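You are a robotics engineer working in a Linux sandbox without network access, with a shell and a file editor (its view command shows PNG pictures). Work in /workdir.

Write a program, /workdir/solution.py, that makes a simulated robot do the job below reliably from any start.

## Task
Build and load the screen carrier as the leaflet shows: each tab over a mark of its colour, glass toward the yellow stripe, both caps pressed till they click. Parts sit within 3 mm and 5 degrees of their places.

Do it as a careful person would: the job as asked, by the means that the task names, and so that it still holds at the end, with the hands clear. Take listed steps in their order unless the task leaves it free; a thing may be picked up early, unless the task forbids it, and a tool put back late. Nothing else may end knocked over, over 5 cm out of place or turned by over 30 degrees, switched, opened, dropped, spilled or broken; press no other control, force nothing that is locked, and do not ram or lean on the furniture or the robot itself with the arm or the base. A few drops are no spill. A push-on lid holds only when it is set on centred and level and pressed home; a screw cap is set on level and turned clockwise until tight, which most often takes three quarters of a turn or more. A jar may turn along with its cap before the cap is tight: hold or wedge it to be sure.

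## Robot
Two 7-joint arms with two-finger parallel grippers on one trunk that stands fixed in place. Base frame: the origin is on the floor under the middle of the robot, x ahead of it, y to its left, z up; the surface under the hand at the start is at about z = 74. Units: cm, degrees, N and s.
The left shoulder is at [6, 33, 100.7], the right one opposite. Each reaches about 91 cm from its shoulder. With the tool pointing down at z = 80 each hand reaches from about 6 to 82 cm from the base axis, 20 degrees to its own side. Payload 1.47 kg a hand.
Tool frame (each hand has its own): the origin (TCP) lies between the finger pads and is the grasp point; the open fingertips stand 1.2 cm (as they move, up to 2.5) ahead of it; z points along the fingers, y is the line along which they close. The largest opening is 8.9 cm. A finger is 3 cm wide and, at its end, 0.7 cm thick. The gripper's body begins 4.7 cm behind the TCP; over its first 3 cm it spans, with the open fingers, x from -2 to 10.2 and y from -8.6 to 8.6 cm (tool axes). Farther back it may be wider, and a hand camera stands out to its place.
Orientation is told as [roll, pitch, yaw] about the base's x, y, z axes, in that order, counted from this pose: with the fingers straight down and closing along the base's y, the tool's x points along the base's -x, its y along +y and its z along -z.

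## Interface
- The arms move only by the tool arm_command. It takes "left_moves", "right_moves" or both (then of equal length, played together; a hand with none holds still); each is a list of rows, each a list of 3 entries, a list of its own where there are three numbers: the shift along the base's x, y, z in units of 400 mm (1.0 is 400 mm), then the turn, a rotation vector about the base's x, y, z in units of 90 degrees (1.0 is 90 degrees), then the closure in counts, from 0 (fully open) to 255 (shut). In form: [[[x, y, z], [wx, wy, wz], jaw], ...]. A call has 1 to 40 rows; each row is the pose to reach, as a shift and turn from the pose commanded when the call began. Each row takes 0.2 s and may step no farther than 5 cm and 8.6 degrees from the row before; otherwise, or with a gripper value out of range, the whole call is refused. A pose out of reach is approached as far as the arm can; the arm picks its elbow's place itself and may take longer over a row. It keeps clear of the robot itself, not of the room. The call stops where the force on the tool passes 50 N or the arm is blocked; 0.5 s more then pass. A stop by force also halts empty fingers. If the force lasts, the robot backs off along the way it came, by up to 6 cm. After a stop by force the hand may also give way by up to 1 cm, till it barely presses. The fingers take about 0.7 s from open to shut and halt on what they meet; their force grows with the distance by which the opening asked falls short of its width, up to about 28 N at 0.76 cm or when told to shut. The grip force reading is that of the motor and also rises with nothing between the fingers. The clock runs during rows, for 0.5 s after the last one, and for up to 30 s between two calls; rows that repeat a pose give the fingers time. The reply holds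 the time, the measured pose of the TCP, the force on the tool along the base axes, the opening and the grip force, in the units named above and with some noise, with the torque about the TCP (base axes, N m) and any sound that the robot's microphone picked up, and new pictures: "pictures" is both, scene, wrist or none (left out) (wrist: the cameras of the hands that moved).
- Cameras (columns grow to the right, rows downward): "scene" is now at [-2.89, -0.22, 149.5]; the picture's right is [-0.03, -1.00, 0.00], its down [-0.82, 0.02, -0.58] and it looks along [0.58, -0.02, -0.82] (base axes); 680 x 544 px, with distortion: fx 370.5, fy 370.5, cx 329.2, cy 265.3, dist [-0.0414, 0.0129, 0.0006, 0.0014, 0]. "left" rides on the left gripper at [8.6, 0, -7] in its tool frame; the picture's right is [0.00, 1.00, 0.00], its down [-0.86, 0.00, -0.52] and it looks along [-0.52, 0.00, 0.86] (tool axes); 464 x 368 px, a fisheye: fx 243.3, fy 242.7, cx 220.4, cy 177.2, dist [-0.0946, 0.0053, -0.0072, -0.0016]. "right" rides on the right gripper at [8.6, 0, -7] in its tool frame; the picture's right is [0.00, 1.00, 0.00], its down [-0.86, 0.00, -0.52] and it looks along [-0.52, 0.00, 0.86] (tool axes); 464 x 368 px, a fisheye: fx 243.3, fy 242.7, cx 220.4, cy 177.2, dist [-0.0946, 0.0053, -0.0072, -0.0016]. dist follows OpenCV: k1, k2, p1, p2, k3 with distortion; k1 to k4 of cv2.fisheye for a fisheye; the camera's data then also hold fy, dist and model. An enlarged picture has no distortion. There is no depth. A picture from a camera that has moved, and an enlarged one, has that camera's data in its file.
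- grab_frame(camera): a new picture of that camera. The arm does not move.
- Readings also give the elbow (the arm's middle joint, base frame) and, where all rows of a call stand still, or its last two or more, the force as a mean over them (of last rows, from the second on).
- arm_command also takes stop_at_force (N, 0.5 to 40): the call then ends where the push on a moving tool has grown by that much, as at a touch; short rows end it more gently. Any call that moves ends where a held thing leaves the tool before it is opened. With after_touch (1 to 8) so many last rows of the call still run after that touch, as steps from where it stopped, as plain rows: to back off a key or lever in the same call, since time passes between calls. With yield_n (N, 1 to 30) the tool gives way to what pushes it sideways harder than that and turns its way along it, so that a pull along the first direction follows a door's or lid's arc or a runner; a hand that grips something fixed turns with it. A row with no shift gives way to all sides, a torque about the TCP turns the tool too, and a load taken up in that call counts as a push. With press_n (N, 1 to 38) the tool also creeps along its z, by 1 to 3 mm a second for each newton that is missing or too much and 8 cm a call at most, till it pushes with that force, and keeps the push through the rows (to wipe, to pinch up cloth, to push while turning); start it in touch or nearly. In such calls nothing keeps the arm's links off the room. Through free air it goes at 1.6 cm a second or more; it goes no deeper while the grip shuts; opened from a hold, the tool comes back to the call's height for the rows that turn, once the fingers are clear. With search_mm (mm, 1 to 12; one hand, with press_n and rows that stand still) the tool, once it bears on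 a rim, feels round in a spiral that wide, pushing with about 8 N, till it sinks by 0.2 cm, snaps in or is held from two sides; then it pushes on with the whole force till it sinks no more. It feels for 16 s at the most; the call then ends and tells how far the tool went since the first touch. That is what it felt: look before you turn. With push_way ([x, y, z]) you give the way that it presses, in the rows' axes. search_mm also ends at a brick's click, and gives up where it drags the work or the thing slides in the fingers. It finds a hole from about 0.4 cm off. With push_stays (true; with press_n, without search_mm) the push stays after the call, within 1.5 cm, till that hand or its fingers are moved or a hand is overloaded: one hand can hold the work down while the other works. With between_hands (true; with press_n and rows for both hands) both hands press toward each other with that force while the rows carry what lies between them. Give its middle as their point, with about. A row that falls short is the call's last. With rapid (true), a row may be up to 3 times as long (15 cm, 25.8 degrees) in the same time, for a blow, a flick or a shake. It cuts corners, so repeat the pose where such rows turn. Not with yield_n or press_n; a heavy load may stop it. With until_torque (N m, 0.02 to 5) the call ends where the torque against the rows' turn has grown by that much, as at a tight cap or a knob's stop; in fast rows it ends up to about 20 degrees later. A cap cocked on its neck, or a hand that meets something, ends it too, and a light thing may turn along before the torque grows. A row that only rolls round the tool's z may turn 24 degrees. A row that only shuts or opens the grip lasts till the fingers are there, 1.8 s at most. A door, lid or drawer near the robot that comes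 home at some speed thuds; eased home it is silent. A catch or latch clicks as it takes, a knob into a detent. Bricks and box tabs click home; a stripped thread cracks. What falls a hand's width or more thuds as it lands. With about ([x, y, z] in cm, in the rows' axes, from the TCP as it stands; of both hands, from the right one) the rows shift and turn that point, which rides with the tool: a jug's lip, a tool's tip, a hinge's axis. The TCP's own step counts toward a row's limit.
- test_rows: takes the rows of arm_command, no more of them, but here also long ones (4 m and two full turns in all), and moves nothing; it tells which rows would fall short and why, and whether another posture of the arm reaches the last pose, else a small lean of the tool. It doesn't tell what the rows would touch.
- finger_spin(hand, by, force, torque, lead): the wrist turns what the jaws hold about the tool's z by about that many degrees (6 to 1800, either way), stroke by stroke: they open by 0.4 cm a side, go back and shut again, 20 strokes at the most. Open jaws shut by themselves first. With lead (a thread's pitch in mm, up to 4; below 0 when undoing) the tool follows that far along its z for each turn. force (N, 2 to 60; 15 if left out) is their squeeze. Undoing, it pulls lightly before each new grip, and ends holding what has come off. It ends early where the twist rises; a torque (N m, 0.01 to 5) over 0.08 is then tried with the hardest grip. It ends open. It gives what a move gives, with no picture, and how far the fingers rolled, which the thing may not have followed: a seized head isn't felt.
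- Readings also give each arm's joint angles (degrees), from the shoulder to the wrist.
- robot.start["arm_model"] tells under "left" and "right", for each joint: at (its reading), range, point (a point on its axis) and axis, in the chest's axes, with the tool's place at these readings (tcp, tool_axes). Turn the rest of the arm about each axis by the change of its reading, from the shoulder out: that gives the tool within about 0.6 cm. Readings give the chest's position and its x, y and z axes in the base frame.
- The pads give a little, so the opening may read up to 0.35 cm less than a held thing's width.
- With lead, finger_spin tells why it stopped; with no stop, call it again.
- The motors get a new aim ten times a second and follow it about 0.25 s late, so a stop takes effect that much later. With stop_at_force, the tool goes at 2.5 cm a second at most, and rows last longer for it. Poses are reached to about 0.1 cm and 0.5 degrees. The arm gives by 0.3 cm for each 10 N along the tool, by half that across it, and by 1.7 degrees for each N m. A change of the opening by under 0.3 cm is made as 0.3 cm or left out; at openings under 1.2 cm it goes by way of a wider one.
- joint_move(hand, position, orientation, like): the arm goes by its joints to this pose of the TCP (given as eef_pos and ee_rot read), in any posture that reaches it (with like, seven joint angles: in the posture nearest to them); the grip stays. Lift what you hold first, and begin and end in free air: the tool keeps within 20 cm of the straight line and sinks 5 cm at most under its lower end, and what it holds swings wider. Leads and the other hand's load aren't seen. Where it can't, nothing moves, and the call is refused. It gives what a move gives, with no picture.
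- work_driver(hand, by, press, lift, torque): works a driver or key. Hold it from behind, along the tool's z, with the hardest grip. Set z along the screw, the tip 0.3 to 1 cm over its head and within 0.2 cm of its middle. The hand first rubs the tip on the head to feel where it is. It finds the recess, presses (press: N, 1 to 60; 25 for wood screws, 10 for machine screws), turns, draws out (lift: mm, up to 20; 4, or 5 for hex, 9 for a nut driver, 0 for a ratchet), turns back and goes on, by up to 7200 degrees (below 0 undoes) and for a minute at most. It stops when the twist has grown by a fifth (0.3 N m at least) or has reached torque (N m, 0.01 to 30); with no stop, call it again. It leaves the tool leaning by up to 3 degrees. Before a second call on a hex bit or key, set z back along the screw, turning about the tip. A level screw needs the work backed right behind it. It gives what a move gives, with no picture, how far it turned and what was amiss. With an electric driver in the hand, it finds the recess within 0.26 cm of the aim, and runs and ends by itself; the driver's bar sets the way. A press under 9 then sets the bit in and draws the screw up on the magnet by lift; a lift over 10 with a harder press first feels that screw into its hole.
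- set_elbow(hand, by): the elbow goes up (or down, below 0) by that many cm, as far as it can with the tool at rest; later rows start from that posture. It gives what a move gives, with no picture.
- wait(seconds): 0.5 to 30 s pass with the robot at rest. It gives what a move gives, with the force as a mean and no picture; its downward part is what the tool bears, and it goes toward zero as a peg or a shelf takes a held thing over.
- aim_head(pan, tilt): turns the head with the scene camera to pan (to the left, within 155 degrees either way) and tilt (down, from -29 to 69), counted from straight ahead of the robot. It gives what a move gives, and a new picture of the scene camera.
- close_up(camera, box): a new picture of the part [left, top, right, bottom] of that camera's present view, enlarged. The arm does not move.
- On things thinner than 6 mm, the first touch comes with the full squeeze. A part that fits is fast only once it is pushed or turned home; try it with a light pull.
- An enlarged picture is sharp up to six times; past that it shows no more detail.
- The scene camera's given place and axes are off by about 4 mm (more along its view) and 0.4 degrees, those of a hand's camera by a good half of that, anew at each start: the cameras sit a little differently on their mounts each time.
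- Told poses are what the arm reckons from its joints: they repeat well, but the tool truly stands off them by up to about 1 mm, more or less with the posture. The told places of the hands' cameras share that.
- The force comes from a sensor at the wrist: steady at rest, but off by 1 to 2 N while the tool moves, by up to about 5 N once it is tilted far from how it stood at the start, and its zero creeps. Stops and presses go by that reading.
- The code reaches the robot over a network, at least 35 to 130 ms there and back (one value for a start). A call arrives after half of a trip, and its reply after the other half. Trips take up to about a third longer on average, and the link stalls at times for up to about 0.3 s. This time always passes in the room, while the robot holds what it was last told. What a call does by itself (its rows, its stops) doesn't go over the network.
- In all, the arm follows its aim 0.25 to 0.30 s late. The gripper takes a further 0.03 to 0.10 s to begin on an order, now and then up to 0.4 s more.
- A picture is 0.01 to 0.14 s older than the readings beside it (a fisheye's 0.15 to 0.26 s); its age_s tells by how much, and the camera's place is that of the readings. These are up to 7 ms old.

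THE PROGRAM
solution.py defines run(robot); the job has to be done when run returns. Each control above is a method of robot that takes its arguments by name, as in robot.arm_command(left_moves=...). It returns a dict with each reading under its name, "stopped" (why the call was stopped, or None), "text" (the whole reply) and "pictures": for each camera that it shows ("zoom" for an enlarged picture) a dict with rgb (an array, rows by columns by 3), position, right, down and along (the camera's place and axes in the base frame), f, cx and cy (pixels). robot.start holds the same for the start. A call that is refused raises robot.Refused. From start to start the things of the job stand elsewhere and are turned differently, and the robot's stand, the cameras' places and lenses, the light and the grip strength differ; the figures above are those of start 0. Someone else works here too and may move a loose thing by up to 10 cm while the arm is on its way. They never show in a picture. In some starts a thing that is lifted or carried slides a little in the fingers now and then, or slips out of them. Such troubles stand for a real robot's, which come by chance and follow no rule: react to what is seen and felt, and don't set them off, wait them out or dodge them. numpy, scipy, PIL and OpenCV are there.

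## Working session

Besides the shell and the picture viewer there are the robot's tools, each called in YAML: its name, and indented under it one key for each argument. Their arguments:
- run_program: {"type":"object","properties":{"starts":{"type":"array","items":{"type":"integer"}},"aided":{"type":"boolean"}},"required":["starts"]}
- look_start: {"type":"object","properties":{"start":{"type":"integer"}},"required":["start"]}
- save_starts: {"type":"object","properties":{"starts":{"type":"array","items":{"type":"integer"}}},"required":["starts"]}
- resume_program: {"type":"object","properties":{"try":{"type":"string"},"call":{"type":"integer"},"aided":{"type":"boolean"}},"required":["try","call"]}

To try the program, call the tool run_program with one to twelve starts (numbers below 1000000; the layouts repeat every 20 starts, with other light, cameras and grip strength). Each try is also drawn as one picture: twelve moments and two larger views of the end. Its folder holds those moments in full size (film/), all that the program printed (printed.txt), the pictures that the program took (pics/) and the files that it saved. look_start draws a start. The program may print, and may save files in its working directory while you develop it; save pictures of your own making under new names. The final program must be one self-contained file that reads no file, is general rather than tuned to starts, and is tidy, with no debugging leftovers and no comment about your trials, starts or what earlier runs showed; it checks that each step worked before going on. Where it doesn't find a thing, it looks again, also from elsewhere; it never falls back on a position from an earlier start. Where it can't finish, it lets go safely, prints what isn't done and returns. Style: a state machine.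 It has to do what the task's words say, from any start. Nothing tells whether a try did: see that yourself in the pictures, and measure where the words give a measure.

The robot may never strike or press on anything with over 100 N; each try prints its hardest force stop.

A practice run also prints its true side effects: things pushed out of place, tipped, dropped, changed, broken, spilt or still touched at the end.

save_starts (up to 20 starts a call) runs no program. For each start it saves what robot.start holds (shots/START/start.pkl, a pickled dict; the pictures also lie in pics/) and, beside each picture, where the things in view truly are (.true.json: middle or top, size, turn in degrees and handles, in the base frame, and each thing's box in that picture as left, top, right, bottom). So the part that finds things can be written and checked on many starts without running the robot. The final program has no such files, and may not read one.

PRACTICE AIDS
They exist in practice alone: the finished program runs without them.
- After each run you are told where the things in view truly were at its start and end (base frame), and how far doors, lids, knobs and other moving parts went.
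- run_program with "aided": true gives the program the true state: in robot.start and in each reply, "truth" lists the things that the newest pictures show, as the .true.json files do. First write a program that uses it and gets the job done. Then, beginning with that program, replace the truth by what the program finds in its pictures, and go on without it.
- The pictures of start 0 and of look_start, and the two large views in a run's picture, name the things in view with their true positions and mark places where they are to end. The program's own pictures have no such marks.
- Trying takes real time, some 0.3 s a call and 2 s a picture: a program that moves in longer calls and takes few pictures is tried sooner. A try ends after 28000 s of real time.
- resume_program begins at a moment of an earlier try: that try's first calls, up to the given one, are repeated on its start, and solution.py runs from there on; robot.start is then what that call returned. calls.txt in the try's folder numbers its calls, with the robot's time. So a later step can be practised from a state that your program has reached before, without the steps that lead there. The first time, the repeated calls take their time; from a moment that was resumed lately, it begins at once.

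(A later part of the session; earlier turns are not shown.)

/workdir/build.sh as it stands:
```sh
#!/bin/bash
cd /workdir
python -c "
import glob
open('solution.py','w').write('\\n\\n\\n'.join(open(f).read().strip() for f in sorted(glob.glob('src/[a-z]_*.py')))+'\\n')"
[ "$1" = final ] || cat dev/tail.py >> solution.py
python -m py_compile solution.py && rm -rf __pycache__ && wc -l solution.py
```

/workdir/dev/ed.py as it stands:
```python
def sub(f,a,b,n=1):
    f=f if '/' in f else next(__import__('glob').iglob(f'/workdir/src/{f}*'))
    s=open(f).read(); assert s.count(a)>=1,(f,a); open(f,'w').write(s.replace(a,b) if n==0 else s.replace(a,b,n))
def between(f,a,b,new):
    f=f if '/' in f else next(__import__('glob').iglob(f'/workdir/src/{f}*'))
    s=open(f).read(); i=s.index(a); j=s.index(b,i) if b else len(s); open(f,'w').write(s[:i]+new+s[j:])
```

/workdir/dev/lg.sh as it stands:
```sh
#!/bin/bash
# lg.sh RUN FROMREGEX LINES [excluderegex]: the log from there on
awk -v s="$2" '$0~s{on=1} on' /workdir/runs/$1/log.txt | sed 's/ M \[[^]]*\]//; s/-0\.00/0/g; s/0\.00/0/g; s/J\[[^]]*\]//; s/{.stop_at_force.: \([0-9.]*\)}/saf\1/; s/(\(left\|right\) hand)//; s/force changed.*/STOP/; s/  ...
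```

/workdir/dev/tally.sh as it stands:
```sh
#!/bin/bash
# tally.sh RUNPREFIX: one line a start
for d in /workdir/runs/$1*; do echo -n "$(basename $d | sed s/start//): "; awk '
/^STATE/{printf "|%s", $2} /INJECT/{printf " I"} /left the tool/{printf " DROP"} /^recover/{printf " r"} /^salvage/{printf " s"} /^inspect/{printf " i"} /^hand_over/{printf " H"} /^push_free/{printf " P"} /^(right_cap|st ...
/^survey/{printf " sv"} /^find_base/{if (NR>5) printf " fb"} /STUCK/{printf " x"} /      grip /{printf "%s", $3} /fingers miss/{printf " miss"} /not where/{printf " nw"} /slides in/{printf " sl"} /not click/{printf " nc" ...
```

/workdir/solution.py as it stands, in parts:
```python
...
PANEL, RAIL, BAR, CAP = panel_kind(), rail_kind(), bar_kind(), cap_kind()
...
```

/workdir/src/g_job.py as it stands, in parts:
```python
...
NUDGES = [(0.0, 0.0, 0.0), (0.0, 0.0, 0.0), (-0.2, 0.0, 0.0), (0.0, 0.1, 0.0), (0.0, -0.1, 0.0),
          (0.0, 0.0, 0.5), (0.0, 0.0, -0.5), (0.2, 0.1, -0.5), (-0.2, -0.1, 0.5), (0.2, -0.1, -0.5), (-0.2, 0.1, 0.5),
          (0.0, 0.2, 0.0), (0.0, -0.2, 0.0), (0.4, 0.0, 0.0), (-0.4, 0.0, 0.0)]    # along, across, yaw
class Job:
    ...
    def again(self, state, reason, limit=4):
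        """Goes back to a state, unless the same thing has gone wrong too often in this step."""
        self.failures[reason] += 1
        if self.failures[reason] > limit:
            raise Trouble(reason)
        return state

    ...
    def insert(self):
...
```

resume_program:
  try: "053_start1026"
  call: 247
  aided: false

```text
start 1026: the program ran to its end; ended at 599 s after 65 calls; force stops 0; side effects: none; picture: runs/054_start1026/film.png
truly, at the start (base frame, cm): carrier base middle [55.2, -6.8, 74.8], turned 102.0 degrees; ribbed side panel middle [49.7, 21.3, 77.8], turned -88.0 degrees; notched cross rail middle [50.0, 14.0, 77.3], turned 2.0 degrees; ribbed side panel middle [49.9, 17.5, 77.8], turned -88.0 degrees; notched cross rail middle [50.2, 10.2, 77.3], turned 2.0 degrees; keeper bar middle [55.3, 35.5, 74.5], turned 68.0 degrees; green-tabbed screen middle [62.7, -33.4, 78.9], turned -88.0 degrees; green-tabbed screen middle [54.0, -33.7, 78.9], turned -88.0 degrees; green-tabbed screen middle [68.5, -33.2, 78.9], turned 92.0 degrees; purple-tabbed screen middle [51.1, -33.8, 79.0], turned -88.0 degrees; purple-tabbed screen middle [59.8, -33.5, 79.0], turned 92.0 degrees; red-tabbed screen middle [56.9, -33.6, 79.1], turned -88.0 degrees; red-tabbed screen middle [65.6, -33.3, 79.1], turned -88.0 degrees; locking cap middle [53.8, -57.7, 74.8], turned -48.0 degrees; locking cap middle [45.2, -27.6, 74.8], turned 120.0 degrees; slotted panel holder middle [49.9, 15.9, 74.7], turned -88.0 degrees
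truly, at the end (base frame, cm): carrier base middle [55.2, -6.8, 74.8], turned 102.0 degrees; ribbed side panel middle [57.0, -14.9, 77.9], turned 102.0 degrees; notched cross rail middle [64.4, -4.7, 82.6], turned 102.0 degrees; ribbed side panel middle [53.4, 1.4, 77.9], turned -78.0 degrees; notched cross rail middle [46.0, -8.7, 82.6], turned -78.0 degrees; keeper bar middle [55.3, -6.7, 83.7], turned 102.0 degrees; green-tabbed screen middle [59.9, -5.7, 79.9], turned 102.0 degrees; green-tabbed screen middle [57.6, -6.2, 79.9], turned 102.0 degrees; green-tabbed screen middle [62.3, -5.1, 79.9], turned 102.0 degrees; purple-tabbed screen middle [52.9, -7.2, 80.0], turned 102.0 degrees; purple-tabbed screen middle [55.2, -6.7, 80.0], turned 102.0 degrees; red-tabbed screen middle [50.5, -7.7, 80.1], turned 102.0 degrees; red-tabbed screen middle [48.2, -8.2, 80.1], turned 102.0 degrees; locking cap middle [46.0, -8.7, 85.1], turned 123.0 degrees; locking cap middle [64.4, -4.7, 85.1], turned 147.0 degrees; slotted screen holder middle [59.8, -33.5, 75.1], turned -88.0 degrees
The carrier is built and loaded.
```

```bash
cd /workdir; ls runs | tail -3; dev/lg.sh 054_start1026 'choose cap step 12' 90 'fit[0-9]'
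```

```text
053_start1030
053_start1031
054_start1026
choose cap step 12
 plan right 0.0 [0.0 0.0 0.9 30.0 0.0 0.0] [0.0 0.0 0.9 0.0 0.0 0.0]
find_part cap step 12
grasp cap step 12
 #251 r n2 [53.81 -57.81 89.16] [0.1 0.1 29.8] F [-0.4 0.4 0.6] o 4.0 
 #252 r n6 [53.97 -57.85 79.19] [0.1 0.1 29.8] F [-0.8 0.0 0.2] o 4.0 
 #253 r n6 [53.99 -57.86 76.65] [0.2 0.1 29.8] F [-0.9 0.6 0.4] o 4.0 saf6.0 
 #254 r n2 [53.97 -57.86 76.63] [0.1 0.1 29.8] F [-0.6 0.3 0.4] o 2.13 
 #255 r n3 [53.93 -57.80 78.67] [0.1 0.0 29.9] F [-0.6 0.0 0.0] o 2.13 
align cap step 12
 #256 r n28 [46.08 -8.87 93.28] [0.0 0.0 -167.6] F [-0.4 0.0 0.2] o 2.16 
 #257 r n6 [46.11 -8.85 90.82] [0.0 0.0 -167.6] F [-0.7 0.1 0.7] o 2.16 saf4.5 
 load moved [0 0 0 0 0 0] 
insert cap step 12
 #259 r n3 [46.15 -8.96 88.85] [0.0 0.0 -167.5] F [-0.3 0.4 0.6] o 2.16 
 #260 r n7 [46.18 -8.93 88.51] [-0.1 0.2 -167.5] F [-1.0 0.3 0.3] o 2.16 saf10.0 row 5 : STOP
 #261 r n2 [46.20 -8.92 88.79] [-0.1 0.3 -167.5] F [-0.6 -0.3 0.2] o 2.16 
!! AGAIN the cap does not go in
 short STUCK
align cap step 12
 #262 r n4 [46.12 -8.95 93.32] [-0.1 0.3 -167.5] F [-0.8 -0.1 0.2] o 2.16 
 #263 r n6 [46.15 -8.95 90.81] [-0.1 0.3 -167.5] F [-0.4 0.1 0.2] o 2.16 saf4.5 
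 load moved [0 0 0 0 0 0] 
insert cap step 12
 #265 r n3 [46.19 -8.94 88.78] [-0.1 0.3 -167.5] F [-0.8 0.1 0.5] o 2.16 
 #266 r n7 [46.28 -8.92 88.54] [-0.1 0.3 -167.5] F [-0.9 -0.1 1.0] o 2.16 saf10.0 row 5 : STOP
 #267 r n2 [46.18 -8.89 88.79] [-0.1 0.3 -167.5] F [-0.4 -0.1 0.3] o 2.16 
!! AGAIN the cap does not go in
 short STUCK
gauge cap step 12
 #268 r n6 [49.65 -8.15 89.75] [-0.1 0.3 -167.5] F [-0.8 0.2 0.3] o 2.16 
 #269 r n20 [49.67 -8.14 87.53] [-0.1 0.3 -167.5] F [-0.8 0.2 0.8] o 2.16 saf3.0 row 14 : STOP
align cap step 12
 #270 r n6 [46.18 -8.87 93.89] [-0.1 0.3 -167.5] F [-0.5 0.3 0.3] o 2.16 
 #271 r n6 [46.22 -8.91 91.38] [-0.1 0.3 -167.5] F [-0.5 0.1 0.4] o 2.16 saf4.5 
 load moved [0 0 0 0 0 0] 
insert cap step 12
 #273 r n3 [46.37 -8.88 89.43] [-0.1 0.2 -167.5] F [-0.4 0.0 0.2] o 2.16 
 #274 r n7 [46.53 -8.91 88.61] [-0.1 0.5 -167.5] F [-0.7 0.2 0.6] o 2.16 saf10.0 row 6 : STOP
 short ok
release cap step 12
 #276 r n2 [46.16 -8.45 87.66] [0.4 0.3 -167.7] F [-0.4 0.2 0.5] o 3.25 
 #277 r n3 [46.13 -8.46 90.25] [0.4 0.4 -167.7] F [-0.5 0.0 0.0] o 3.25 
check cap step 12
secure cap step 12
 #280 r n4 [46.23 -8.87 89.44] [0.1 -0.3 -164.8] F [-0.6 0.3 0.3] o 0.0 
 #281 r n4 [46.29 -8.85 88.56] [0.1 -0.3 -164.8] F [-0.9 0.1 0.9] o 0.0 saf6.0 row 4 : STOP
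 #282 r n2 [46.24 -8.86 88.53] [0.0 0.2 -164.8] F [-0.6 -0.1 7.7] o 0.0 
 #283 r n2 [46.36 -8.84 88.50] [0.0 0.4 -164.8] F [-2.4 -1.5 16.9] o 0.0 
 #284 r n2 [46.34 -8.88 88.37] [0.0 0.5 -164.8] F [-2.9 -3.3 23.3] o 0.0 ['heard: snap']
 #285 r n4 [46.21 -8.90 89.45] [0.0 -0.1 -164.8] F [-0.7 0.0 0.4] o 0.0 
check cap step 12
secure cap step 12
STATE 13 call 287
choose cap step 13
 plan right 0.7 [0.0 0.0 0.9 165.0 0.0 0.0] [0.0 0.0 0.9 0.0 0.0 0.0]
find_part cap step 13
grasp cap step 13
 #290 r n2 [45.18 -27.63 89.16] [-0.2 0.0 165.0] F [-0.5 0.5 0.6] o 3.95 
 #291 r n6 [45.38 -27.72 79.15] [-0.2 0.0 165.0] F [-0.3 0.3 0.3] o 3.95 
 #292 r n6 [45.37 -27.71 76.65] [-0.2 0.0 165.0] F [-0.7 0.4 0.6] o 3.95 saf6.0 
 #293 r n2 [45.37 -27.71 76.67] [-0.2 0.0 165.0] F [-0.8 0.1 0.8] o 2.16 
 #294 r n3 [45.30 -27.72 78.59] [-0.2 0.0 165.0] F [-0.7 0.0 0.0] o 2.16 
align cap step 13
 #295 r n18 [64.44 -4.66 93.35] [0.0 0.1 -167.7] F [-0.7 0.2 0.1] o 2.16 
 #296 r n6 [64.48 -4.66 90.82] [0.0 0.0 -167.7] F [-0.5 0.5 0.2] o 2.16 saf4.5 
 load moved [0 0 0 0 0 0] 
insert cap step 13
 #298 r n3 [64.45 -4.65 88.84] [0.0 0.0 -167.7] F [-0.8 0.2 0.6] o 2.16 
 #299 r n7 [64.52 -4.57 87.04] [0.0 0.2 -167.7] F [-1.3 -0.4 5.6] o 2.16 saf10.0 
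 short ok
release cap step 13
 #300 r n2 [64.50 -4.57 86.99] [0.0 0.2 -167.7] F [-0.5 0.0 0.4] o 3.16 
 #301 r n3 [64.48 -4.51 89.56] [0.0 0.3 -167.7] F [-0.6 0.2 0.4] o 3.16 
check cap step 13
secure cap step 13
 #304 r n4 [64.38 -4.60 89.46] [0.0 0.0 -164.8] F [-0.6 0.1 0.3] o 0.0 
 #305 r n4 [64.46 -4.61 88.54] [0.0 -0.1 -164.8] F [-0.7 -0.1 1.3] o 0.0 saf6.0 row 4 : STOP
 #306 r n2 [64.43 -4.63 88.52] [-0.1 0.3 -164.8] F [-0.8 0.0 6.6] o 0.0 
 #307 r n2 [64.49 -4.57 88.49] [-0.1 0.4 -164.8] F [-2.8 -1.1 12.9] o 0.0 
 #308 r n2 [64.47 -4.58 88.42] [-0.2 0.6 -164.8] F [-4.1 -1.2 18.0] o 0.0 ['heard: snap']
 #309 r n4 [64.39 -4.62 89.53] [0.0 0.0 -164.8] F [-0.7 0.2 0.1] o 0.0 
check cap step 13
secure cap step 13
STATE 14 call 311
choose step 14
 plan right 0.7 [0.0 0.0 0.9 165.0 0.0 0.0] [0.0 0.0 0.9 0.0 0.0 0.0]
finish step 14
```

```bash
cd /workdir && python3 - <<'E'
import sys; sys.path.insert(0,'dev')
from ed import *
between('g_job','        if kind is CAP and self.failures[reason] % 4 == 1:','    def gauge','''        doubtful = self.failures[reason] % 4 == 2
        reassess = self.gauge if kind is CAP else self.inspect
        return self.again(reassess if doubtful else self.align, reason, 2 * len(NUDGES))

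''')
E
sed -i 's|/^push_free/{printf " P"}|/^push_free/{printf " P"} /^gauge/{printf " g"}|' dev/tally.sh; ./build.sh; grep -c RESUME solution.py; tail -5 solution.py | cut -c1-150; grep -n "def insert" -A36 src/g_job.py
```

```text
2792 solution.py
4
    for a in self.arms.values(): a.aim = a.pose; a.set_jaw(a.opening)
    self.arm = self.arms["right"]
    return self.recover
DROPPED = None
Job.find_base = find_base
281:    def insert(self):
282-        arm, kind, target = self.arm, self.seat.kind, self.way[-1]
283-        reason = f"the {kind.name} does not go in"
284-        along, across, yaw = NUDGES[self.failures[reason] % len(NUDGES)]
285-        nudge = target @ frame(along, across, 0.0, yaw) @ inverse(target)
286-        above, *way, home = [nudge @ pose @ inverse(arm.load.pose) for pose in self.way]
287-        arm.move(above, pace=1.5)
288-        arm.settle(above)
289-        arm.feel(*way, raised(home, -0.3), force=4.5 if kind.is_screen else 10.0, pace=0.35)
290-        short = (arm.pose - home)[2, 3]
291-        if kind is CAP and 0.4 < short < 1.5:
292-            arm.move(arm.aim, press_n=10.0, search_mm=4.0, push_way=[0.0, 0.0, -1.0])
293-        if kind.is_screen and 1.0 < short < 4.0:    # it is in both slots, and only rubs
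294-            arm.feel(raised(arm.aim, -short), force=9.0)
295-        if (arm.pose - home)[2, 3] < 0.2 + 0.3 * kind.entry:
296-            return self.release
297-        arm.move(raised(arm.aim, (above - arm.aim)[2, 3]), pace=1.0)
298-        doubtful = self.failures[reason] % 4 == 2
299-        reassess = self.gauge if kind is CAP else self.inspect
300-        return self.again(reassess if doubtful else self.align, reason, 2 * len(NUDGES))
301-
302-    def gauge(self):
303-        """Touches the bar with the cap, to feel how far it has slid down between the fingers."""
304-        arm = self.arm
305-        inward = -3.5 * np.sign(self.seat.pose[0, 3]) * self.bench.base[:3, 0]
306-        on_bar = shifted(self.way[-1], inward) @ inverse(arm.load.pose)
307-        arm.move(raised(arm.aim, 1.0), raised(on_bar, (arm.aim - on_bar)[2, 3] + 1.0), pace=1.0)
308-        if arm.feel(raised(on_bar, -1.0), force=3.0, pace=0.2):
309-            arm.load.pose = inverse(raised(on_bar, (arm.pose - on_bar)[2, 3])) @ on_bar @ arm.load.pose
310-        return self.align
311-
312-    def release(self):
313-        arm, kind, u = self.arm, self.seat.kind, self.seat.pose[0, 3]
314-        beside_rail = kind.is_screen and abs(u) > SLOTS[-2] + 1.0
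315-        away = -0.2 * np.sign(u) * beside_rail * self.bench.base[:3, 0]
316-        self.part.pose, arm.load = self.way[-1], None
317-        arm.grip(kind.openings[1], by=(arm.pose - arm.aim)[:3, 3] + away)
```

run_program:
  starts: [1032,1033,1034,1035,1036,1037,1038,1039,1040,1041,1042,1043]
  aided: false

```text
start 1032: the program ran to its end; ended at 921 s after 485 calls; force stops 0; side effects: none; picture: runs/055_start1032/film.png
truly, at the start (base frame, cm): carrier base middle [65.4, 11.5, 74.8], turned 171.0 degrees; ribbed side panel middle [71.5, 41.5, 77.8], turned -92.0 degrees; notched cross rail middle [71.3, 34.2, 77.3], turned -2.0 degrees; ribbed side panel middle [71.4, 37.7, 77.8], turned -92.0 degrees; notched cross rail middle [71.2, 30.4, 77.3], turned -2.0 degrees; keeper bar middle [66.1, 56.9, 74.5], turned -31.0 degrees; green-tabbed screen middle [72.0, -15.6, 78.9], turned -99.0 degrees; green-tabbed screen middle [63.4, -14.2, 78.9], turned -99.0 degrees; green-tabbed screen middle [77.7, -16.5, 78.9], turned 81.0 degrees; purple-tabbed screen middle [60.5, -13.7, 79.0], turned -99.0 degrees; purple-tabbed screen middle [69.1, -15.1, 79.0], turned 81.0 degrees; red-tabbed screen middle [66.2, -14.7, 79.1], turned -99.0 degrees; red-tabbed screen middle [74.8, -16.0, 79.1], turned -99.0 degrees; locking cap middle [87.5, -15.6, 74.8], turned 68.0 degrees; locking cap middle [66.2, -29.4, 74.8], turned 106.0 degrees; slotted panel holder middle [71.4, 36.1, 74.7], turned -92.0 degrees
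truly, at the end (base frame, cm): carrier base middle [58.9, 11.6, 74.8], turned 172.0 degrees; ribbed side panel middle [67.2, 10.4, 77.9], turned 172.0 degrees; notched cross rail middle [57.5, 2.3, 82.6], turned -8.0 degrees; ribbed side panel middle [50.7, 12.8, 77.9], turned -9.0 degrees; notched cross rail middle [60.3, 20.9, 82.6], turned -8.0 degrees; keeper bar middle [58.9, 11.7, 83.7], turned -8.0 degrees; green-tabbed screen middle [59.7, 16.3, 79.9], turned 171.0 degrees; green-tabbed screen middle [60.1, 18.7, 79.9], turned 172.0 degrees; green-tabbed screen middle [59.4, 13.9, 79.9], turned 171.0 degrees; purple-tabbed screen middle [58.6, 9.2, 80.0], turned 171.0 degrees; purple-tabbed screen middle [59.0, 11.6, 80.0], turned 171.0 degrees; red-tabbed screen middle [58.3, 6.8, 80.1], turned 171.0 degrees; red-tabbed screen middle [57.9, 4.5, 80.1], turned 171.0 degrees; locking cap middle [60.3, 20.9, 85.1], turned 137.0 degrees; locking cap middle [57.5, 2.3, 85.1], turned -61.0 degrees
The carrier is built and loaded.

start 1033: the program ran to its end; ended at 762 s after 414 calls; force stops 0; side effects: none; picture: runs/055_start1033/film.png
truly, at the start (base frame, cm): carrier base middle [49.3, -4.8, 74.8], turned 179.0 degrees; ribbed side panel middle [44.8, 24.7, 77.8], turned -77.0 degrees; notched cross rail middle [46.4, 17.6, 77.3], turned 13.0 degrees; ribbed side panel middle [45.6, 21.0, 77.8], turned -77.0 degrees; notched cross rail middle [47.2, 13.9, 77.3], turned 13.0 degrees; keeper bar middle [44.5, 40.3, 74.5], turned -87.0 degrees; green-tabbed screen middle [43.2, -29.7, 78.9], turned -98.0 degrees; green-tabbed screen middle [34.6, -28.5, 78.9], turned -98.0 degrees; green-tabbed screen middle [49.0,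 -30.4, 78.9], turned 82.0 degrees; purple-tabbed screen middle [31.7, -28.1, 79.0], turned -98.0 degrees; purple-tabbed screen middle [40.3, -29.3, 79.0], turned 82.0 degrees; red-tabbed screen middle [37.5, -28.9, 79.1], turned -98.0 degrees; red-tabbed screen middle [46.1, -30.1, 79.1], turned -98.0 degrees; locking cap middle [66.5, -29.7, 74.8], turned -114.0 degrees; locking cap middle [46.5, -44.9, 74.8], turned -86.0 degrees; slotted screen holder middle [40.3, -29.3, 75.1], turned -98.0 degrees
truly, at the end (base frame, cm): carrier base middle [49.4, -4.7, 74.8], turned 179.0 degrees; ribbed side panel middle [41.0, -4.6, 77.9], turned -1.0 degrees; notched cross rail middle [49.2, -14.1, 82.6], turned -1.0 degrees; ribbed side panel middle [57.7, -4.8, 77.9], turned 179.0 degrees; notched cross rail middle [49.5, 4.7, 82.6], turned -1.0 degrees; keeper bar middle [49.4, -4.6, 83.7], turned -1.0 degrees; green-tabbed screen middle [49.4, 0.2, 79.9], turned 179.0 degrees; green-tabbed screen middle [49.4, -2.2, 79.9], turned 179.0 degrees; green-tabbed screen middle [49.4, 2.6, 79.9], turned 179.0 degrees; purple-tabbed screen middle [49.3, -7.1, 80.0], turned 179.0 degrees; purple-tabbed screen middle [49.3, -4.7, 80.0], turned 179.0 degrees; red-tabbed screen middle [49.3, -9.4, 80.1], turned 179.0 degrees; red-tabbed screen middle [49.3, -11.8, 80.1], turned 179.0 degrees; locking cap middle [49.2, -14.1, 85.1], turned 102.0 degrees; locking cap middle [49.5, 4.7, 85.1], turned -56.0 degrees; slotted screen holder middle [40.3, -29.3, 75.1], turned -98.0 degrees
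The carrier is built and loaded.

start 1034: the program ran to its end; ended at 615 s after 309 calls; force stops 0; side effects: none; picture: runs/055_start1034/film.png
truly, at the start (base frame, cm): carrier base middle [65.8, -2.2, 74.8], turned -85.0 degrees; ribbed side panel middle [66.2, 27.2, 77.8], turned -91.0 degrees; notched cross rail middle [66.0, 19.9, 77.3], turned -1.0 degrees; ribbed side panel middle [66.1, 23.4, 77.8], turned -91.0 degrees; notched cross rail middle [65.9, 16.1, 77.3], turned -1.0 degrees; keeper bar middle [59.9, 43.4, 74.5], turned -98.0 degrees; green-tabbed screen middle [68.2, -26.8, 78.9], turned -83.0 degrees; green-tabbed screen middle [59.6, -27.9, 78.9], turned -83.0 degrees; green-tabbed screen middle [74.0, -26.2, 78.9], turned 97.0 degrees; purple-tabbed screen middle [56.7, -28.2, 79.0], turned -83.0 degrees; purple-tabbed screen middle [65.3, -27.2, 79.0], turned 97.0 degrees; red-tabbed screen middle [62.5, -27.5, 79.1], turned -83.0 degrees; red-tabbed screen middle [71.1, -26.5, 79.1], turned -83.0 degrees; locking cap middle [64.8, -44.7, 74.8], turned -76.0 degrees; locking cap middle [55.7, -42.3, 74.8], turned 50.0 degrees; slotted screen holder middle [65.3, -27.2, 75.1], turned -83.0 degrees
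truly, at the end (base frame, cm): carrier base middle [58.1, -3.2, 74.8], turned -85.0 degrees; ribbed side panel middle [59.0, -11.5, 77.9], turned 95.0 degrees; notched cross rail middle [67.6, -2.4, 82.6], turned -85.0 degrees; ribbed side panel middle [57.4, 5.1, 77.9], turned -85.0 degrees; notched cross rail middle [48.9, -4.1, 82.6], turned -85.0 degrees; keeper bar middle [58.2, -3.2, 83.7], turned 95.0 degrees; green-tabbed screen middle [53.5, -3.6, 79.9], turned -85.0 degrees; green-tabbed screen middle [55.8, -3.4, 79.9], turned -85.0 degrees; green-tabbed screen middle [51.0, -3.8, 79.9], turned -85.0 degrees; purple-tabbed screen middle [60.6, -2.9, 80.0], turned -85.0 degrees; purple-tabbed screen middle [58.3, -3.1, 80.0], turned -85.0 degrees; red-tabbed screen middle [63.0, -2.7, 80.1], turned -85.0 degrees; red-tabbed screen middle [65.4, -2.5, 80.1], turned -85.0 degrees; locking cap middle [48.9, -4.1, 85.1], turned -41.0 degrees; locking cap middle [67.6, -2.4, 85.1], turned 85.0 degrees
The carrier is built and loaded.

start 1035: the program ran to its end; ended at 559 s after 292 calls; force stops 0; side effects: none; picture: runs/055_start1035/film.png
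truly, at the start (base frame, cm): carrier base middle [58.6, 4.9, 74.8], turned -92.0 degrees; ribbed side panel middle [56.0, 32.0, 77.8], turned -96.0 degrees; notched cross rail middle [55.2, 24.7, 77.3], turned -6.0 degrees; ribbed side panel middle [55.5, 28.2, 77.8], turned -96.0 degrees; notched cross rail middle [54.8, 21.0, 77.3], turned -6.0 degrees; keeper bar middle [67.4, 49.2, 74.5], turned -1.0 degrees; green-tabbed screen middle [60.0, -19.4, 78.9], turned -103.0 degrees; green-tabbed screen middle [51.6, -17.4, 78.9], turned -103.0 degrees; green-tabbed screen middle [65.7, -20.7, 78.9], turned 77.0 degrees; purple-tabbed screen middle [48.8, -16.7, 79.0], turned -103.0 degrees; purple-tabbed screen middle [57.2, -18.7, 79.0], turned 77.0 degrees; red-tabbed screen middle [54.4, -18.0, 79.1], turned -103.0 degrees; red-tabbed screen middle [62.9, -20.0, 79.1], turned -103.0 degrees; locking cap middle [76.7, -27.2, 74.8], turned 138.0 degrees; locking cap middle [74.8, -35.4, 74.8], turned 163.0 degrees; slotted panel holder middle [55.4, 26.6, 74.7], turned -96.0 degrees
truly, at the end (base frame, cm): carrier base middle [58.6, 4.9, 74.8], turned -91.0 degrees; ribbed side panel middle [58.8, 13.3, 77.9], turned -91.0 degrees; notched cross rail middle [68.0, 4.7, 82.6], turned 89.0 degrees; ribbed side panel middle [58.4, -3.4, 77.9], turned 89.0 degrees; notched cross rail middle [49.2, 5.2, 82.6], turned 89.0 degrees; keeper bar middle [58.7, 4.8, 83.7], turned -92.0 degrees; green-tabbed screen middle [53.7, 5.1, 79.9], turned -91.0 degrees; green-tabbed screen middle [56.2, 5.0, 79.9], turned -92.0 degrees; green-tabbed screen middle [51.3, 5.2, 79.9], turned -92.0 degrees; purple-tabbed screen middle [60.9, 4.9, 80.0], turned -92.0 degrees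; purple-tabbed screen middle [58.5, 5.0, 80.0], turned -91.0 degrees; red-tabbed screen middle [63.4, 4.9, 80.1], turned -92.0 degrees; red-tabbed screen middle [65.8, 4.8, 80.1], turned -92.0 degrees; locking cap middle [68.0, 4.7, 85.1], turned -163.0 degrees; locking cap middle [49.2, 5.2, 85.1], turned -151.0 degrees
The carrier is built and loaded.

start 1036: the program ran to its end; ended at 863 s after 414 calls; force stops 0; side effects: none; picture: runs/055_start1036/film.png
truly, at the start (base frame, cm): carrier base middle [70.3, -6.6, 74.8], turned 93.0 degrees; ribbed side panel middle [62.5, 21.1, 77.8], turned -99.0 degrees; notched cross rail middle [61.4, 13.9, 77.3], turned -9.0 degrees; ribbed side panel middle [61.9, 17.3, 77.8], turned -99.0 degrees; notched cross rail middle [60.8, 10.1, 77.3], turned -9.0 degrees; keeper bar middle [73.6, 29.6, 74.5], turned 89.0 degrees; green-tabbed screen middle [64.0, -29.5, 78.9], turned -86.0 degrees; green-tabbed screen middle [55.3, -30.1, 78.9], turned -86.0 degrees; green-tabbed screen middle [69.7, -29.1, 78.9], turned 94.0 degrees; purple-tabbed screen middle [52.4, -30.3, 79.0], turned -86.0 degrees; purple-tabbed screen middle [61.1, -29.7, 79.0], turned 94.0 degrees; red-tabbed screen middle [58.2, -29.9, 79.1], turned -86.0 degrees; red-tabbed screen middle [66.9, -29.3, 79.1], turned -86.0 degrees; locking cap middle [70.9, -44.6, 74.8], turned 162.0 degrees; locking cap middle [91.6, -39.2, 74.8], turned 37.0 degrees; slotted screen holder middle [61.1, -29.7, 75.1], turned -86.0 degrees
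truly, at the end (base frame, cm): carrier base middle [58.8, -6.8, 74.8], turned 93.0 degrees; ribbed side panel middle [59.4, -15.1, 77.9], turned 93.0 degrees; notched cross rail middle [68.3, -6.3, 82.6], turned -87.0 degrees; ribbed side panel middle [58.4, 1.5, 77.9], turned -87.0 degrees; notched cross rail middle [49.6, -7.3, 82.6], turned -87.0 degrees; keeper bar middle [59.0, -6.8, 83.7], turned 94.0 degrees; green-tabbed screen middle [63.7, -6.5, 79.9], turned 93.0 degrees; green-tabbed screen middle [61.4, -6.6, 79.9], turned 93.0 degrees; green-tabbed screen middle [66.1, -6.4, 79.9], turned 93.0 degrees; purple-tabbed screen middle [56.6, -6.9, 80.0], turned 93.0 degrees; purple-tabbed screen middle [59.0, -6.8, 80.0], turned 93.0 degrees; red-tabbed screen middle [54.2, -7.0, 80.1], turned 93.0 degrees; red-tabbed screen middle [51.8, -7.2, 80.1], turned 93.0 degrees; locking cap middle [49.6, -7.3, 85.1], turned -60.0 degrees; locking cap middle [68.3, -6.3, 85.1], turned 85.0 degrees
The carrier is built and loaded.

start 1037: the program ran to its end; ended at 706 s after 356 calls; force stops 0; side effects: none; picture: runs/055_start1037/film.png
truly, at the start (base frame, cm): carrier base middle [49.1, 2.0, 74.8], turned 171.0 degrees; ribbed side panel middle [53.3, 32.9, 77.8], turned -90.0 degrees; notched cross rail middle [53.3, 25.6, 77.3], turned 0.0 degrees; ribbed side panel middle [53.3, 29.1, 77.8], turned -90.0 degrees; notched cross rail middle [53.3, 21.8, 77.3], turned 0.0 degrees; keeper bar middle [50.5, 42.8, 74.5], turned -113.0 degrees; green-tabbed screen middle [55.3, -23.6, 78.9], turned -93.0 degrees; green-tabbed screen middle [46.6, -23.1, 78.9], turned -93.0 degrees; green-tabbed screen middle [61.1, -23.9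, 78.9], turned 87.0 degrees; purple-tabbed screen middle [43.7, -22.9, 79.0], turned -93.0 degrees; purple-tabbed screen middle [52.4, -23.4, 79.0], turned 87.0 degrees; red-tabbed screen middle [49.5, -23.2, 79.1], turned -93.0 degrees; red-tabbed screen middle [58.2, -23.7, 79.1], turned -93.0 degrees; locking cap middle [64.4, -9.4, 74.8], turned -155.0 degrees; locking cap middle [41.4, -40.9, 74.8], turned 132.0 degrees; slotted screen holder middle [52.4, -23.4, 75.1], turned -93.0 degrees
truly, at the end (base frame, cm): carrier base middle [49.1, 2.0, 74.8], turned 171.0 degrees; ribbed side panel middle [57.3, 0.6, 77.9], turned 171.0 degrees; notched cross rail middle [50.6, 11.2, 82.6], turned -9.0 degrees; ribbed side panel middle [40.8, 3.3, 77.9], turned -9.0 degrees; notched cross rail middle [47.6, -7.4, 82.6], turned -9.0 degrees; keeper bar middle [49.0, 1.8, 83.7], turned -9.0 degrees; green-tabbed screen middle [49.9, 6.6, 79.9], turned 171.0 degrees; green-tabbed screen middle [49.5, 4.2, 79.9], turned 171.0 degrees; green-tabbed screen middle [50.3, 9.0, 79.9], turned 171.0 degrees; purple-tabbed screen middle [48.8, -0.5, 80.0], turned 171.0 degrees; purple-tabbed screen middle [49.1, 1.9, 80.0], turned 171.0 degrees; red-tabbed screen middle [48.4, -2.9, 80.1], turned 171.0 degrees; red-tabbed screen middle [48.0, -5.2, 80.1], turned 171.0 degrees; locking cap middle [47.6, -7.4, 85.1], turned -118.0 degrees; locking cap middle [50.6, 11.2, 85.1], turned -28.0 degrees; slotted panel holder middle [53.3, 27.3, 74.7], turned -90.0 degrees
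The carrier is built and loaded.

start 1038: the program ran to its end; ended at 615 s after 325 calls; force stops 0; side effects: none; picture: runs/055_start1038/film.png
truly, at the start (base frame, cm): carrier base middle [53.8, 10.0, 74.8], turned 89.0 degrees; ribbed side panel middle [60.0, 38.5, 77.8], turned -93.0 degrees; notched cross rail middle [59.6, 31.3, 77.3], turned -3.0 degrees; ribbed side panel middle [59.8, 34.7, 77.8], turned -93.0 degrees; notched cross rail middle [59.4, 27.5, 77.3], turned -3.0 degrees; keeper bar middle [54.9, 52.6, 74.5], turned 141.0 degrees; green-tabbed screen middle [63.2, -14.3, 78.9], turned -81.0 degrees; green-tabbed screen middle [54.6, -15.7, 78.9], turned -81.0 degrees; green-tabbed screen middle [68.9, -13.5, 78.9], turned 99.0 degrees; purple-tabbed screen middle [51.7, -16.1, 79.0], turned -81.0 degrees; purple-tabbed screen middle [60.3, -14.8, 79.0], turned 99.0 degrees; red-tabbed screen middle [57.5, -15.2, 79.1], turned -81.0 degrees; red-tabbed screen middle [66.1, -13.9, 79.1], turned -81.0 degrees; locking cap middle [44.7, -9.4, 74.8], turned -151.0 degrees; locking cap middle [56.6, -39.2, 74.8], turned 140.0 degrees; slotted screen holder middle [60.3, -14.8, 75.1], turned -81.0 degrees
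truly, at the end (base frame, cm): carrier base middle [53.8, 10.0, 74.8], turned 89.0 degrees; ribbed side panel middle [53.5, 1.7, 77.9], turned 89.0 degrees; notched cross rail middle [44.3, 10.2, 82.6], turned -91.0 degrees; ribbed side panel middle [53.9, 18.4, 77.9], turned -91.0 degrees; notched cross rail middle [63.1, 9.8, 82.6], turned -91.0 degrees; keeper bar middle [53.7, 10.0, 83.7], turned 89.0 degrees; green-tabbed screen middle [58.5, 9.9, 79.9], turned 89.0 degrees; green-tabbed screen middle [56.1, 10.0, 79.9], turned 89.0 degrees; green-tabbed screen middle [60.9, 9.8, 79.9], turned 89.0 degrees; purple-tabbed screen middle [51.3, 10.1, 80.0], turned 89.0 degrees; purple-tabbed screen middle [53.7, 10.0, 80.0], turned 89.0 degrees; red-tabbed screen middle [48.9, 10.1, 80.1], turned 89.0 degrees; red-tabbed screen middle [46.6, 10.2, 80.1], turned 89.0 degrees; locking cap middle [63.1, 9.8, 85.1], turned 29.0 degrees; locking cap middle [44.3, 10.2, 85.1], turned -86.0 degrees; slotted panel holder middle [59.7, 33.1, 74.7], turned -93.0 degrees
The carrier is built and loaded.

start 1039: the program ran to its end; ended at 583 s after 304 calls; force stops 0; side effects: none; picture: runs/055_start1039/film.png
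truly, at the start (base frame, cm): carrier base middle [53.8, -0.8, 74.8], turned 0.0 degrees; ribbed side panel middle [64.1, 28.9, 77.8], turned -98.0 degrees; notched cross rail middle [63.1, 21.7, 77.3], turned -8.0 degrees; ribbed side panel middle [63.6, 25.1, 77.8], turned -98.0 degrees; notched cross rail middle [62.5, 17.9, 77.3], turned -8.0 degrees; keeper bar middle [60.0, 42.3, 74.5], turned 84.0 degrees; green-tabbed screen middle [68.2, -24.1, 78.9], turned -89.0 degrees; green-tabbed screen middle [59.5, -24.3, 78.9], turned -89.0 degrees; green-tabbed screen middle [74.0, -24.0, 78.9], turned 91.0 degrees; purple-tabbed screen middle [56.6, -24.4, 79.0], turned -89.0 degrees; purple-tabbed screen middle [65.3, -24.2, 79.0], turned 91.0 degrees; red-tabbed screen middle [62.4, -24.3, 79.1], turned -89.0 degrees; red-tabbed screen middle [71.1, -24.1, 79.1], turned -89.0 degrees; locking cap middle [69.5, -42.7, 74.8], turned -49.0 degrees; locking cap middle [50.3, -37.2, 74.8], turned 39.0 degrees; slotted panel holder middle [63.3, 23.6, 74.7], turned -98.0 degrees
truly, at the end (base frame, cm): carrier base middle [53.8, -0.8, 74.8], turned 0.0 degrees; ribbed side panel middle [45.5, -0.7, 77.9], turned 0.0 degrees; notched cross rail middle [53.9, 8.6, 82.6], turned 0.0 degrees; ribbed side panel middle [62.2, -0.8, 77.9], turned 180.0 degrees; notched cross rail middle [53.8, -10.2, 82.6], turned 0.0 degrees; keeper bar middle [53.8, -0.8, 83.7], turned 0.0 degrees; green-tabbed screen middle [53.8, -5.6, 79.9], turned 0.0 degrees; green-tabbed screen middle [53.8, -3.2, 79.9], turned 0.0 degrees; green-tabbed screen middle [53.8, -8.0, 79.9], turned 0.0 degrees; purple-tabbed screen middle [53.8, 1.6, 80.0], turned 0.0 degrees; purple-tabbed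 screen middle [53.8, -0.8, 80.0], turned 0.0 degrees; red-tabbed screen middle [53.9, 4.0, 80.1], turned 0.0 degrees; red-tabbed screen middle [53.9, 6.4, 80.1], turned 0.0 degrees; locking cap middle [53.9, 8.6, 85.1], turned -4.0 degrees; locking cap middle [53.8, -10.2, 85.1], turned -111.0 degrees
The carrier is built and loaded.

start 1040: the program ran to its end; ended at 1107 s after 567 calls; force stops 0; side effects: none; picture: runs/055_start1040/film.png
truly, at the start (base frame, cm): carrier base middle [49.6, -5.1, 74.8], turned -83.0 degrees; ribbed side panel middle [45.8, 22.2, 77.8], turned -87.0 degrees; notched cross rail middle [46.2, 15.0, 77.3], turned 3.0 degrees; ribbed side panel middle [46.0, 18.5, 77.8], turned -87.0 degrees; notched cross rail middle [46.4, 11.2, 77.3], turned 3.0 degrees; keeper bar middle [54.6, 35.8, 74.5], turned 98.0 degrees; green-tabbed screen middle [52.2, -28.6, 78.9], turned -91.0 degrees; green-tabbed screen middle [43.5, -28.5, 78.9], turned -91.0 degrees; green-tabbed screen middle [58.0, -28.7, 78.9], turned 89.0 degrees; purple-tabbed screen middle [40.6, -28.5, 79.0], turned -91.0 degrees; purple-tabbed screen middle [49.3, -28.6, 79.0], turned 89.0 degrees; red-tabbed screen middle [46.4, -28.5, 79.1], turned -91.0 degrees; red-tabbed screen middle [55.1, -28.6, 79.1], turned -91.0 degrees; locking cap middle [59.6, -42.6, 74.8], turned -136.0 degrees; locking cap middle [66.4, -28.7, 74.8], turned 134.0 degrees; slotted panel holder middle [46.1, 16.9, 74.7], turned -87.0 degrees
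truly, at the end (base frame, cm): carrier base middle [49.5, -5.1, 74.8], turned -83.0 degrees; ribbed side panel middle [50.6, -13.3, 77.9], turned 97.0 degrees; notched cross rail middle [58.9, -3.9, 82.6], turned 97.0 degrees; ribbed side panel middle [48.5, 3.2, 77.9], turned -83.0 degrees; notched cross rail middle [40.2, -6.2, 82.6], turned -83.0 degrees; keeper bar middle [49.7, -5.1, 83.7], turned -83.0 degrees; green-tabbed screen middle [44.7, -5.6, 79.9], turned -83.0 degrees; green-tabbed screen middle [42.4, -5.9, 79.9], turned -83.0 degrees; green-tabbed screen middle [47.1, -5.3, 79.9], turned -83.0 degrees; purple-tabbed screen middle [49.5, -5.0, 80.0], turned -83.0 degrees; purple-tabbed screen middle [51.9, -4.7, 80.0], turned -83.0 degrees; red-tabbed screen middle [54.3, -4.4, 80.1], turned -83.0 degrees; red-tabbed screen middle [56.6, -4.1, 80.1], turned -83.0 degrees; locking cap middle [58.9, -3.9, 85.1], turned -113.0 degrees; locking cap middle [40.2, -6.2, 85.1], turned 172.0 degrees; slotted screen holder middle [46.7, -28.6, 75.1], turned -91.0 degrees
The carrier is built and loaded.

start 1041: the program ran to its end; ended at 875 s after 479 calls; force stops 0; side effects: none; picture: runs/055_start1041/film.png
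truly, at the start (base frame, cm): carrier base middle [58.9, -8.3, 74.8], turned -88.0 degrees; ribbed side panel middle [56.6, 21.9, 77.8], turned -86.0 degrees; notched cross rail middle [57.1, 14.7, 77.3], turned 4.0 degrees; ribbed side panel middle [56.8, 18.2, 77.8], turned -86.0 degrees; notched cross rail middle [57.3, 10.9, 77.3], turned 4.0 degrees; keeper bar middle [53.1, 35.7, 74.5], turned -102.0 degrees; green-tabbed screen middle [55.9, -30.9, 78.9], turned -87.0 degrees; green-tabbed screen middle [47.2, -31.4, 78.9], turned -87.0 degrees; green-tabbed screen middle [61.6, -30.5, 78.9], turned 93.0 degrees; purple-tabbed screen middle [44.3, -31.6, 79.0], turned -87.0 degrees; purple-tabbed screen middle [53.0, -31.1, 79.0], turned 93.0 degrees; red-tabbed screen middle [50.1, -31.2, 79.1], turned -87.0 degrees; red-tabbed screen middle [58.8, -30.7, 79.1], turned -87.0 degrees; locking cap middle [41.1, -48.4, 74.8], turned 167.0 degrees; locking cap middle [56.8, -44.7, 74.8], turned -163.0 degrees; slotted panel holder middle [57.0, 16.6, 74.7], turned -86.0 degrees
truly, at the end (base frame, cm): carrier base middle [58.9, -8.3, 74.8], turned -88.0 degrees; ribbed side panel middle [58.6, 0.1, 77.9], turned -88.0 degrees; notched cross rail middle [49.5, -8.7, 82.6], turned -88.0 degrees; ribbed side panel middle [59.3, -16.6, 77.9], turned 92.0 degrees; notched cross rail middle [68.4, -7.9, 82.6], turned 92.0 degrees; keeper bar middle [58.9, -8.3, 83.7], turned 92.0 degrees; green-tabbed screen middle [54.1, -8.4, 79.9], turned -88.0 degrees; green-tabbed screen middle [56.6, -8.3, 79.9], turned -88.0 degrees; green-tabbed screen middle [51.8, -8.5, 79.9], turned -88.0 degrees; purple-tabbed screen middle [61.3, -8.1, 80.0], turned -88.0 degrees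; purple-tabbed screen middle [58.9, -8.2, 80.0], turned -88.0 degrees; red-tabbed screen middle [63.7, -8.0, 80.1], turned -88.0 degrees; red-tabbed screen middle [66.1, -7.9, 80.1], turned -88.0 degrees; locking cap middle [49.5, -8.7, 85.1], turned -161.0 degrees; locking cap middle [68.4, -7.9, 85.1], turned -146.0 degrees; slotted screen holder middle [53.0, -31.1, 75.1], turned -87.0 degrees
The carrier is built and loaded.

start 1042: the program ran to its end; ended at 614 s after 340 calls; force stops 0; side effects: none; picture: runs/055_start1042/film.png
truly, at the start (base frame, cm): carrier base middle [58.1, 4.1, 74.8], turned 91.0 degrees; ribbed side panel middle [64.3, 36.2, 77.8], turned -92.0 degrees; notched cross rail middle [64.1, 29.0, 77.3], turned -2.0 degrees; ribbed side panel middle [64.2, 32.4, 77.8], turned -92.0 degrees; notched cross rail middle [64.0, 25.2, 77.3], turned -2.0 degrees; keeper bar middle [74.9, 54.3, 74.5], turned -49.0 degrees; green-tabbed screen middle [62.7, -18.0, 78.9], turned -91.0 degrees; green-tabbed screen middle [54.0, -17.8, 78.9], turned -91.0 degrees; green-tabbed screen middle [68.5, -18.2, 78.9], turned 89.0 degrees; purple-tabbed screen middle [51.1, -17.8, 79.0], turned -91.0 degrees; purple-tabbed screen middle [59.8, -18.0, 79.0], turned 89.0 degrees; red-tabbed screen middle [56.9, -17.9, 79.1], turned -91.0 degrees; red-tabbed screen middle [65.6, -18.1, 79.1], turned -91.0 degrees; locking cap middle [48.0, -32.6, 74.8], turned -67.0 degrees; locking cap middle [77.2, -17.8, 74.8], turned 41.0 degrees; slotted screen holder middle [59.8, -18.0, 75.1], turned -91.0 degrees
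truly, at the end (base frame, cm): carrier base middle [58.2, 4.1, 74.8], turned 91.0 degrees; ribbed side panel middle [58.4, -4.3, 77.9], turned 91.0 degrees; notched cross rail middle [48.9, 3.9, 82.6], turned -89.0 degrees; ribbed side panel middle [58.1, 12.4, 77.9], turned -89.0 degrees; notched cross rail middle [67.7, 4.2, 82.6], turned -89.0 degrees; keeper bar middle [58.3, 4.0, 83.7], turned -89.0 degrees; green-tabbed screen middle [63.0, 4.2, 79.9], turned 91.0 degrees; green-tabbed screen middle [60.6, 4.2, 79.9], turned 91.0 degrees; green-tabbed screen middle [65.4, 4.3, 79.9], turned 91.0 degrees; purple-tabbed screen middle [55.8, 4.1, 80.0], turned 91.0 degrees; purple-tabbed screen middle [58.2, 4.2, 80.0], turned 91.0 degrees; red-tabbed screen middle [53.5, 4.1, 80.1], turned 91.0 degrees; red-tabbed screen middle [51.1, 4.0, 80.1], turned 91.0 degrees; locking cap middle [48.9, 3.9, 85.1], turned -126.0 degrees; locking cap middle [67.7, 4.2, 85.1], turned 86.0 degrees
The carrier is built and loaded.

start 1043: the program ran to its end; ended at 629 s after 335 calls; force stops 0; side effects: none; picture: runs/055_start1043/film.png
truly, at the start (base frame, cm): carrier base middle [58.3, -10.0, 74.8], turned -90.0 degrees; ribbed side panel middle [57.7, 16.5, 77.8], turned -95.0 degrees; notched cross rail middle [57.1, 9.2, 77.3], turned -5.0 degrees; ribbed side panel middle [57.4, 12.7, 77.8], turned -95.0 degrees; notched cross rail middle [56.8, 5.4, 77.3], turned -5.0 degrees; keeper bar middle [69.8, 27.5, 74.5], turned 110.0 degrees; green-tabbed screen middle [63.3, -31.3, 78.9], turned -89.0 degrees; green-tabbed screen middle [54.6, -31.4, 78.9], turned -89.0 degrees; green-tabbed screen middle [69.1, -31.2, 78.9],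 turned 91.0 degrees; purple-tabbed screen middle [51.7, -31.4, 79.0], turned -89.0 degrees; purple-tabbed screen middle [60.4, -31.3, 79.0], turned 91.0 degrees; red-tabbed screen middle [57.5, -31.4, 79.1], turned -89.0 degrees; red-tabbed screen middle [66.2, -31.2, 79.1], turned -89.0 degrees; locking cap middle [73.0, -44.5, 74.8], turned -30.0 degrees; locking cap middle [44.6, -40.3, 74.8], turned 100.0 degrees; slotted panel holder middle [57.2, 11.1, 74.7], turned -95.0 degrees
truly, at the end (base frame, cm): carrier base middle [58.3, -10.0, 74.8], turned -90.0 degrees; ribbed side panel middle [58.3, -1.6, 77.9], turned -90.0 degrees; notched cross rail middle [67.8, -9.9, 82.6], turned -90.0 degrees; ribbed side panel middle [58.4, -18.3, 77.9], turned 90.0 degrees; notched cross rail middle [49.0, -10.0, 82.6], turned 90.0 degrees; keeper bar middle [58.4, -9.9, 83.7], turned -90.0 degrees; green-tabbed screen middle [53.6, -10.0, 79.9], turned -90.0 degrees; green-tabbed screen middle [56.0, -10.0, 79.9], turned -90.0 degrees; green-tabbed screen middle [51.2, -10.0, 79.9], turned -90.0 degrees; purple-tabbed screen middle [60.8, -9.9, 80.0], turned -90.0 degrees; purple-tabbed screen middle [58.4, -9.9, 80.0], turned -90.0 degrees; red-tabbed screen middle [63.2, -9.9, 80.1], turned -90.0 degrees; red-tabbed screen middle [65.6, -9.9, 80.1], turned -90.0 degrees; locking cap middle [67.8, -9.9, 85.1], turned -15.0 degrees; locking cap middle [49.0, -10.0, 85.1], turned -65.0 degrees; slotted screen holder middle [60.4, -31.3, 75.1], turned -89.0 degrees
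The carrier is built and loaded.
```

```bash
cd /workdir; dev/tally.sh 055; for s in 1032 1040 1041; do echo "== $s"; grep "AGAIN\|^GIVE" runs/055_start$s/log.txt | uniq -c; done
```

```text
055_1032: |5 x x x i x|9 x x x i x x x|10 x x x i x x x x i x|12 sv x|14 DONE
055_1033: |6 x x x i x x x|7 x x x i x|8 x x|9 x|12 x|14 DONE
055_1034: |14 DONE
055_1035: |14 DONE
055_1036: |0 sl i DROP r sc7.7 i H i|1 x|2 nw|3 nw sv|4 x x|12 x x x g|14 DONE
055_1037: |2 sl i|8 x x|9 x|10 DROP r sc0.0 i|14 DONE
055_1038: |4 x|11 miss nw sv|14 DONE
055_1039: |14 DONE
055_1040: |1 x|3 DROP r sc7.6 DROP r sc17.8 P r sc7.1 i H i H i|4 x x|7 DROP r sc1.3 i x|8 nw x x x i x|10 x x x i x x x x i x|14 DONE
055_1041: |1 nw|3 DROP r sc0.0 i|9 x x x i x x x x i x x x x i x x x x i x|14 DONE
055_1042: |9 x x x i|12 sv|14 DONE
055_1043: |6 x x|8 x|14 DONE
== 1032
      4 !! AGAIN the red screen does not go in
     14 !! AGAIN the green screen does not go in
      1 !! AGAIN the cap does not go in
== 1040
      1 !! AGAIN the side panel does not go in
      3 !! AGAIN the cross rail cannot be taken up again
      2 !! AGAIN the hands cannot pass the cross rail on
      2 !! AGAIN the red screen does not go in
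      1 !! AGAIN the purple screen cannot be taken up again
      1 !! AGAIN the purple screen does not go in
      1 !! AGAIN the green screen is not where it was seen
     12 !! AGAIN the green screen does not go in
== 1041
      1 !! AGAIN the side panel is not where it was seen
      1 !! AGAIN the cross rail cannot be taken up again
     16 !! AGAIN the green screen does not go in
```

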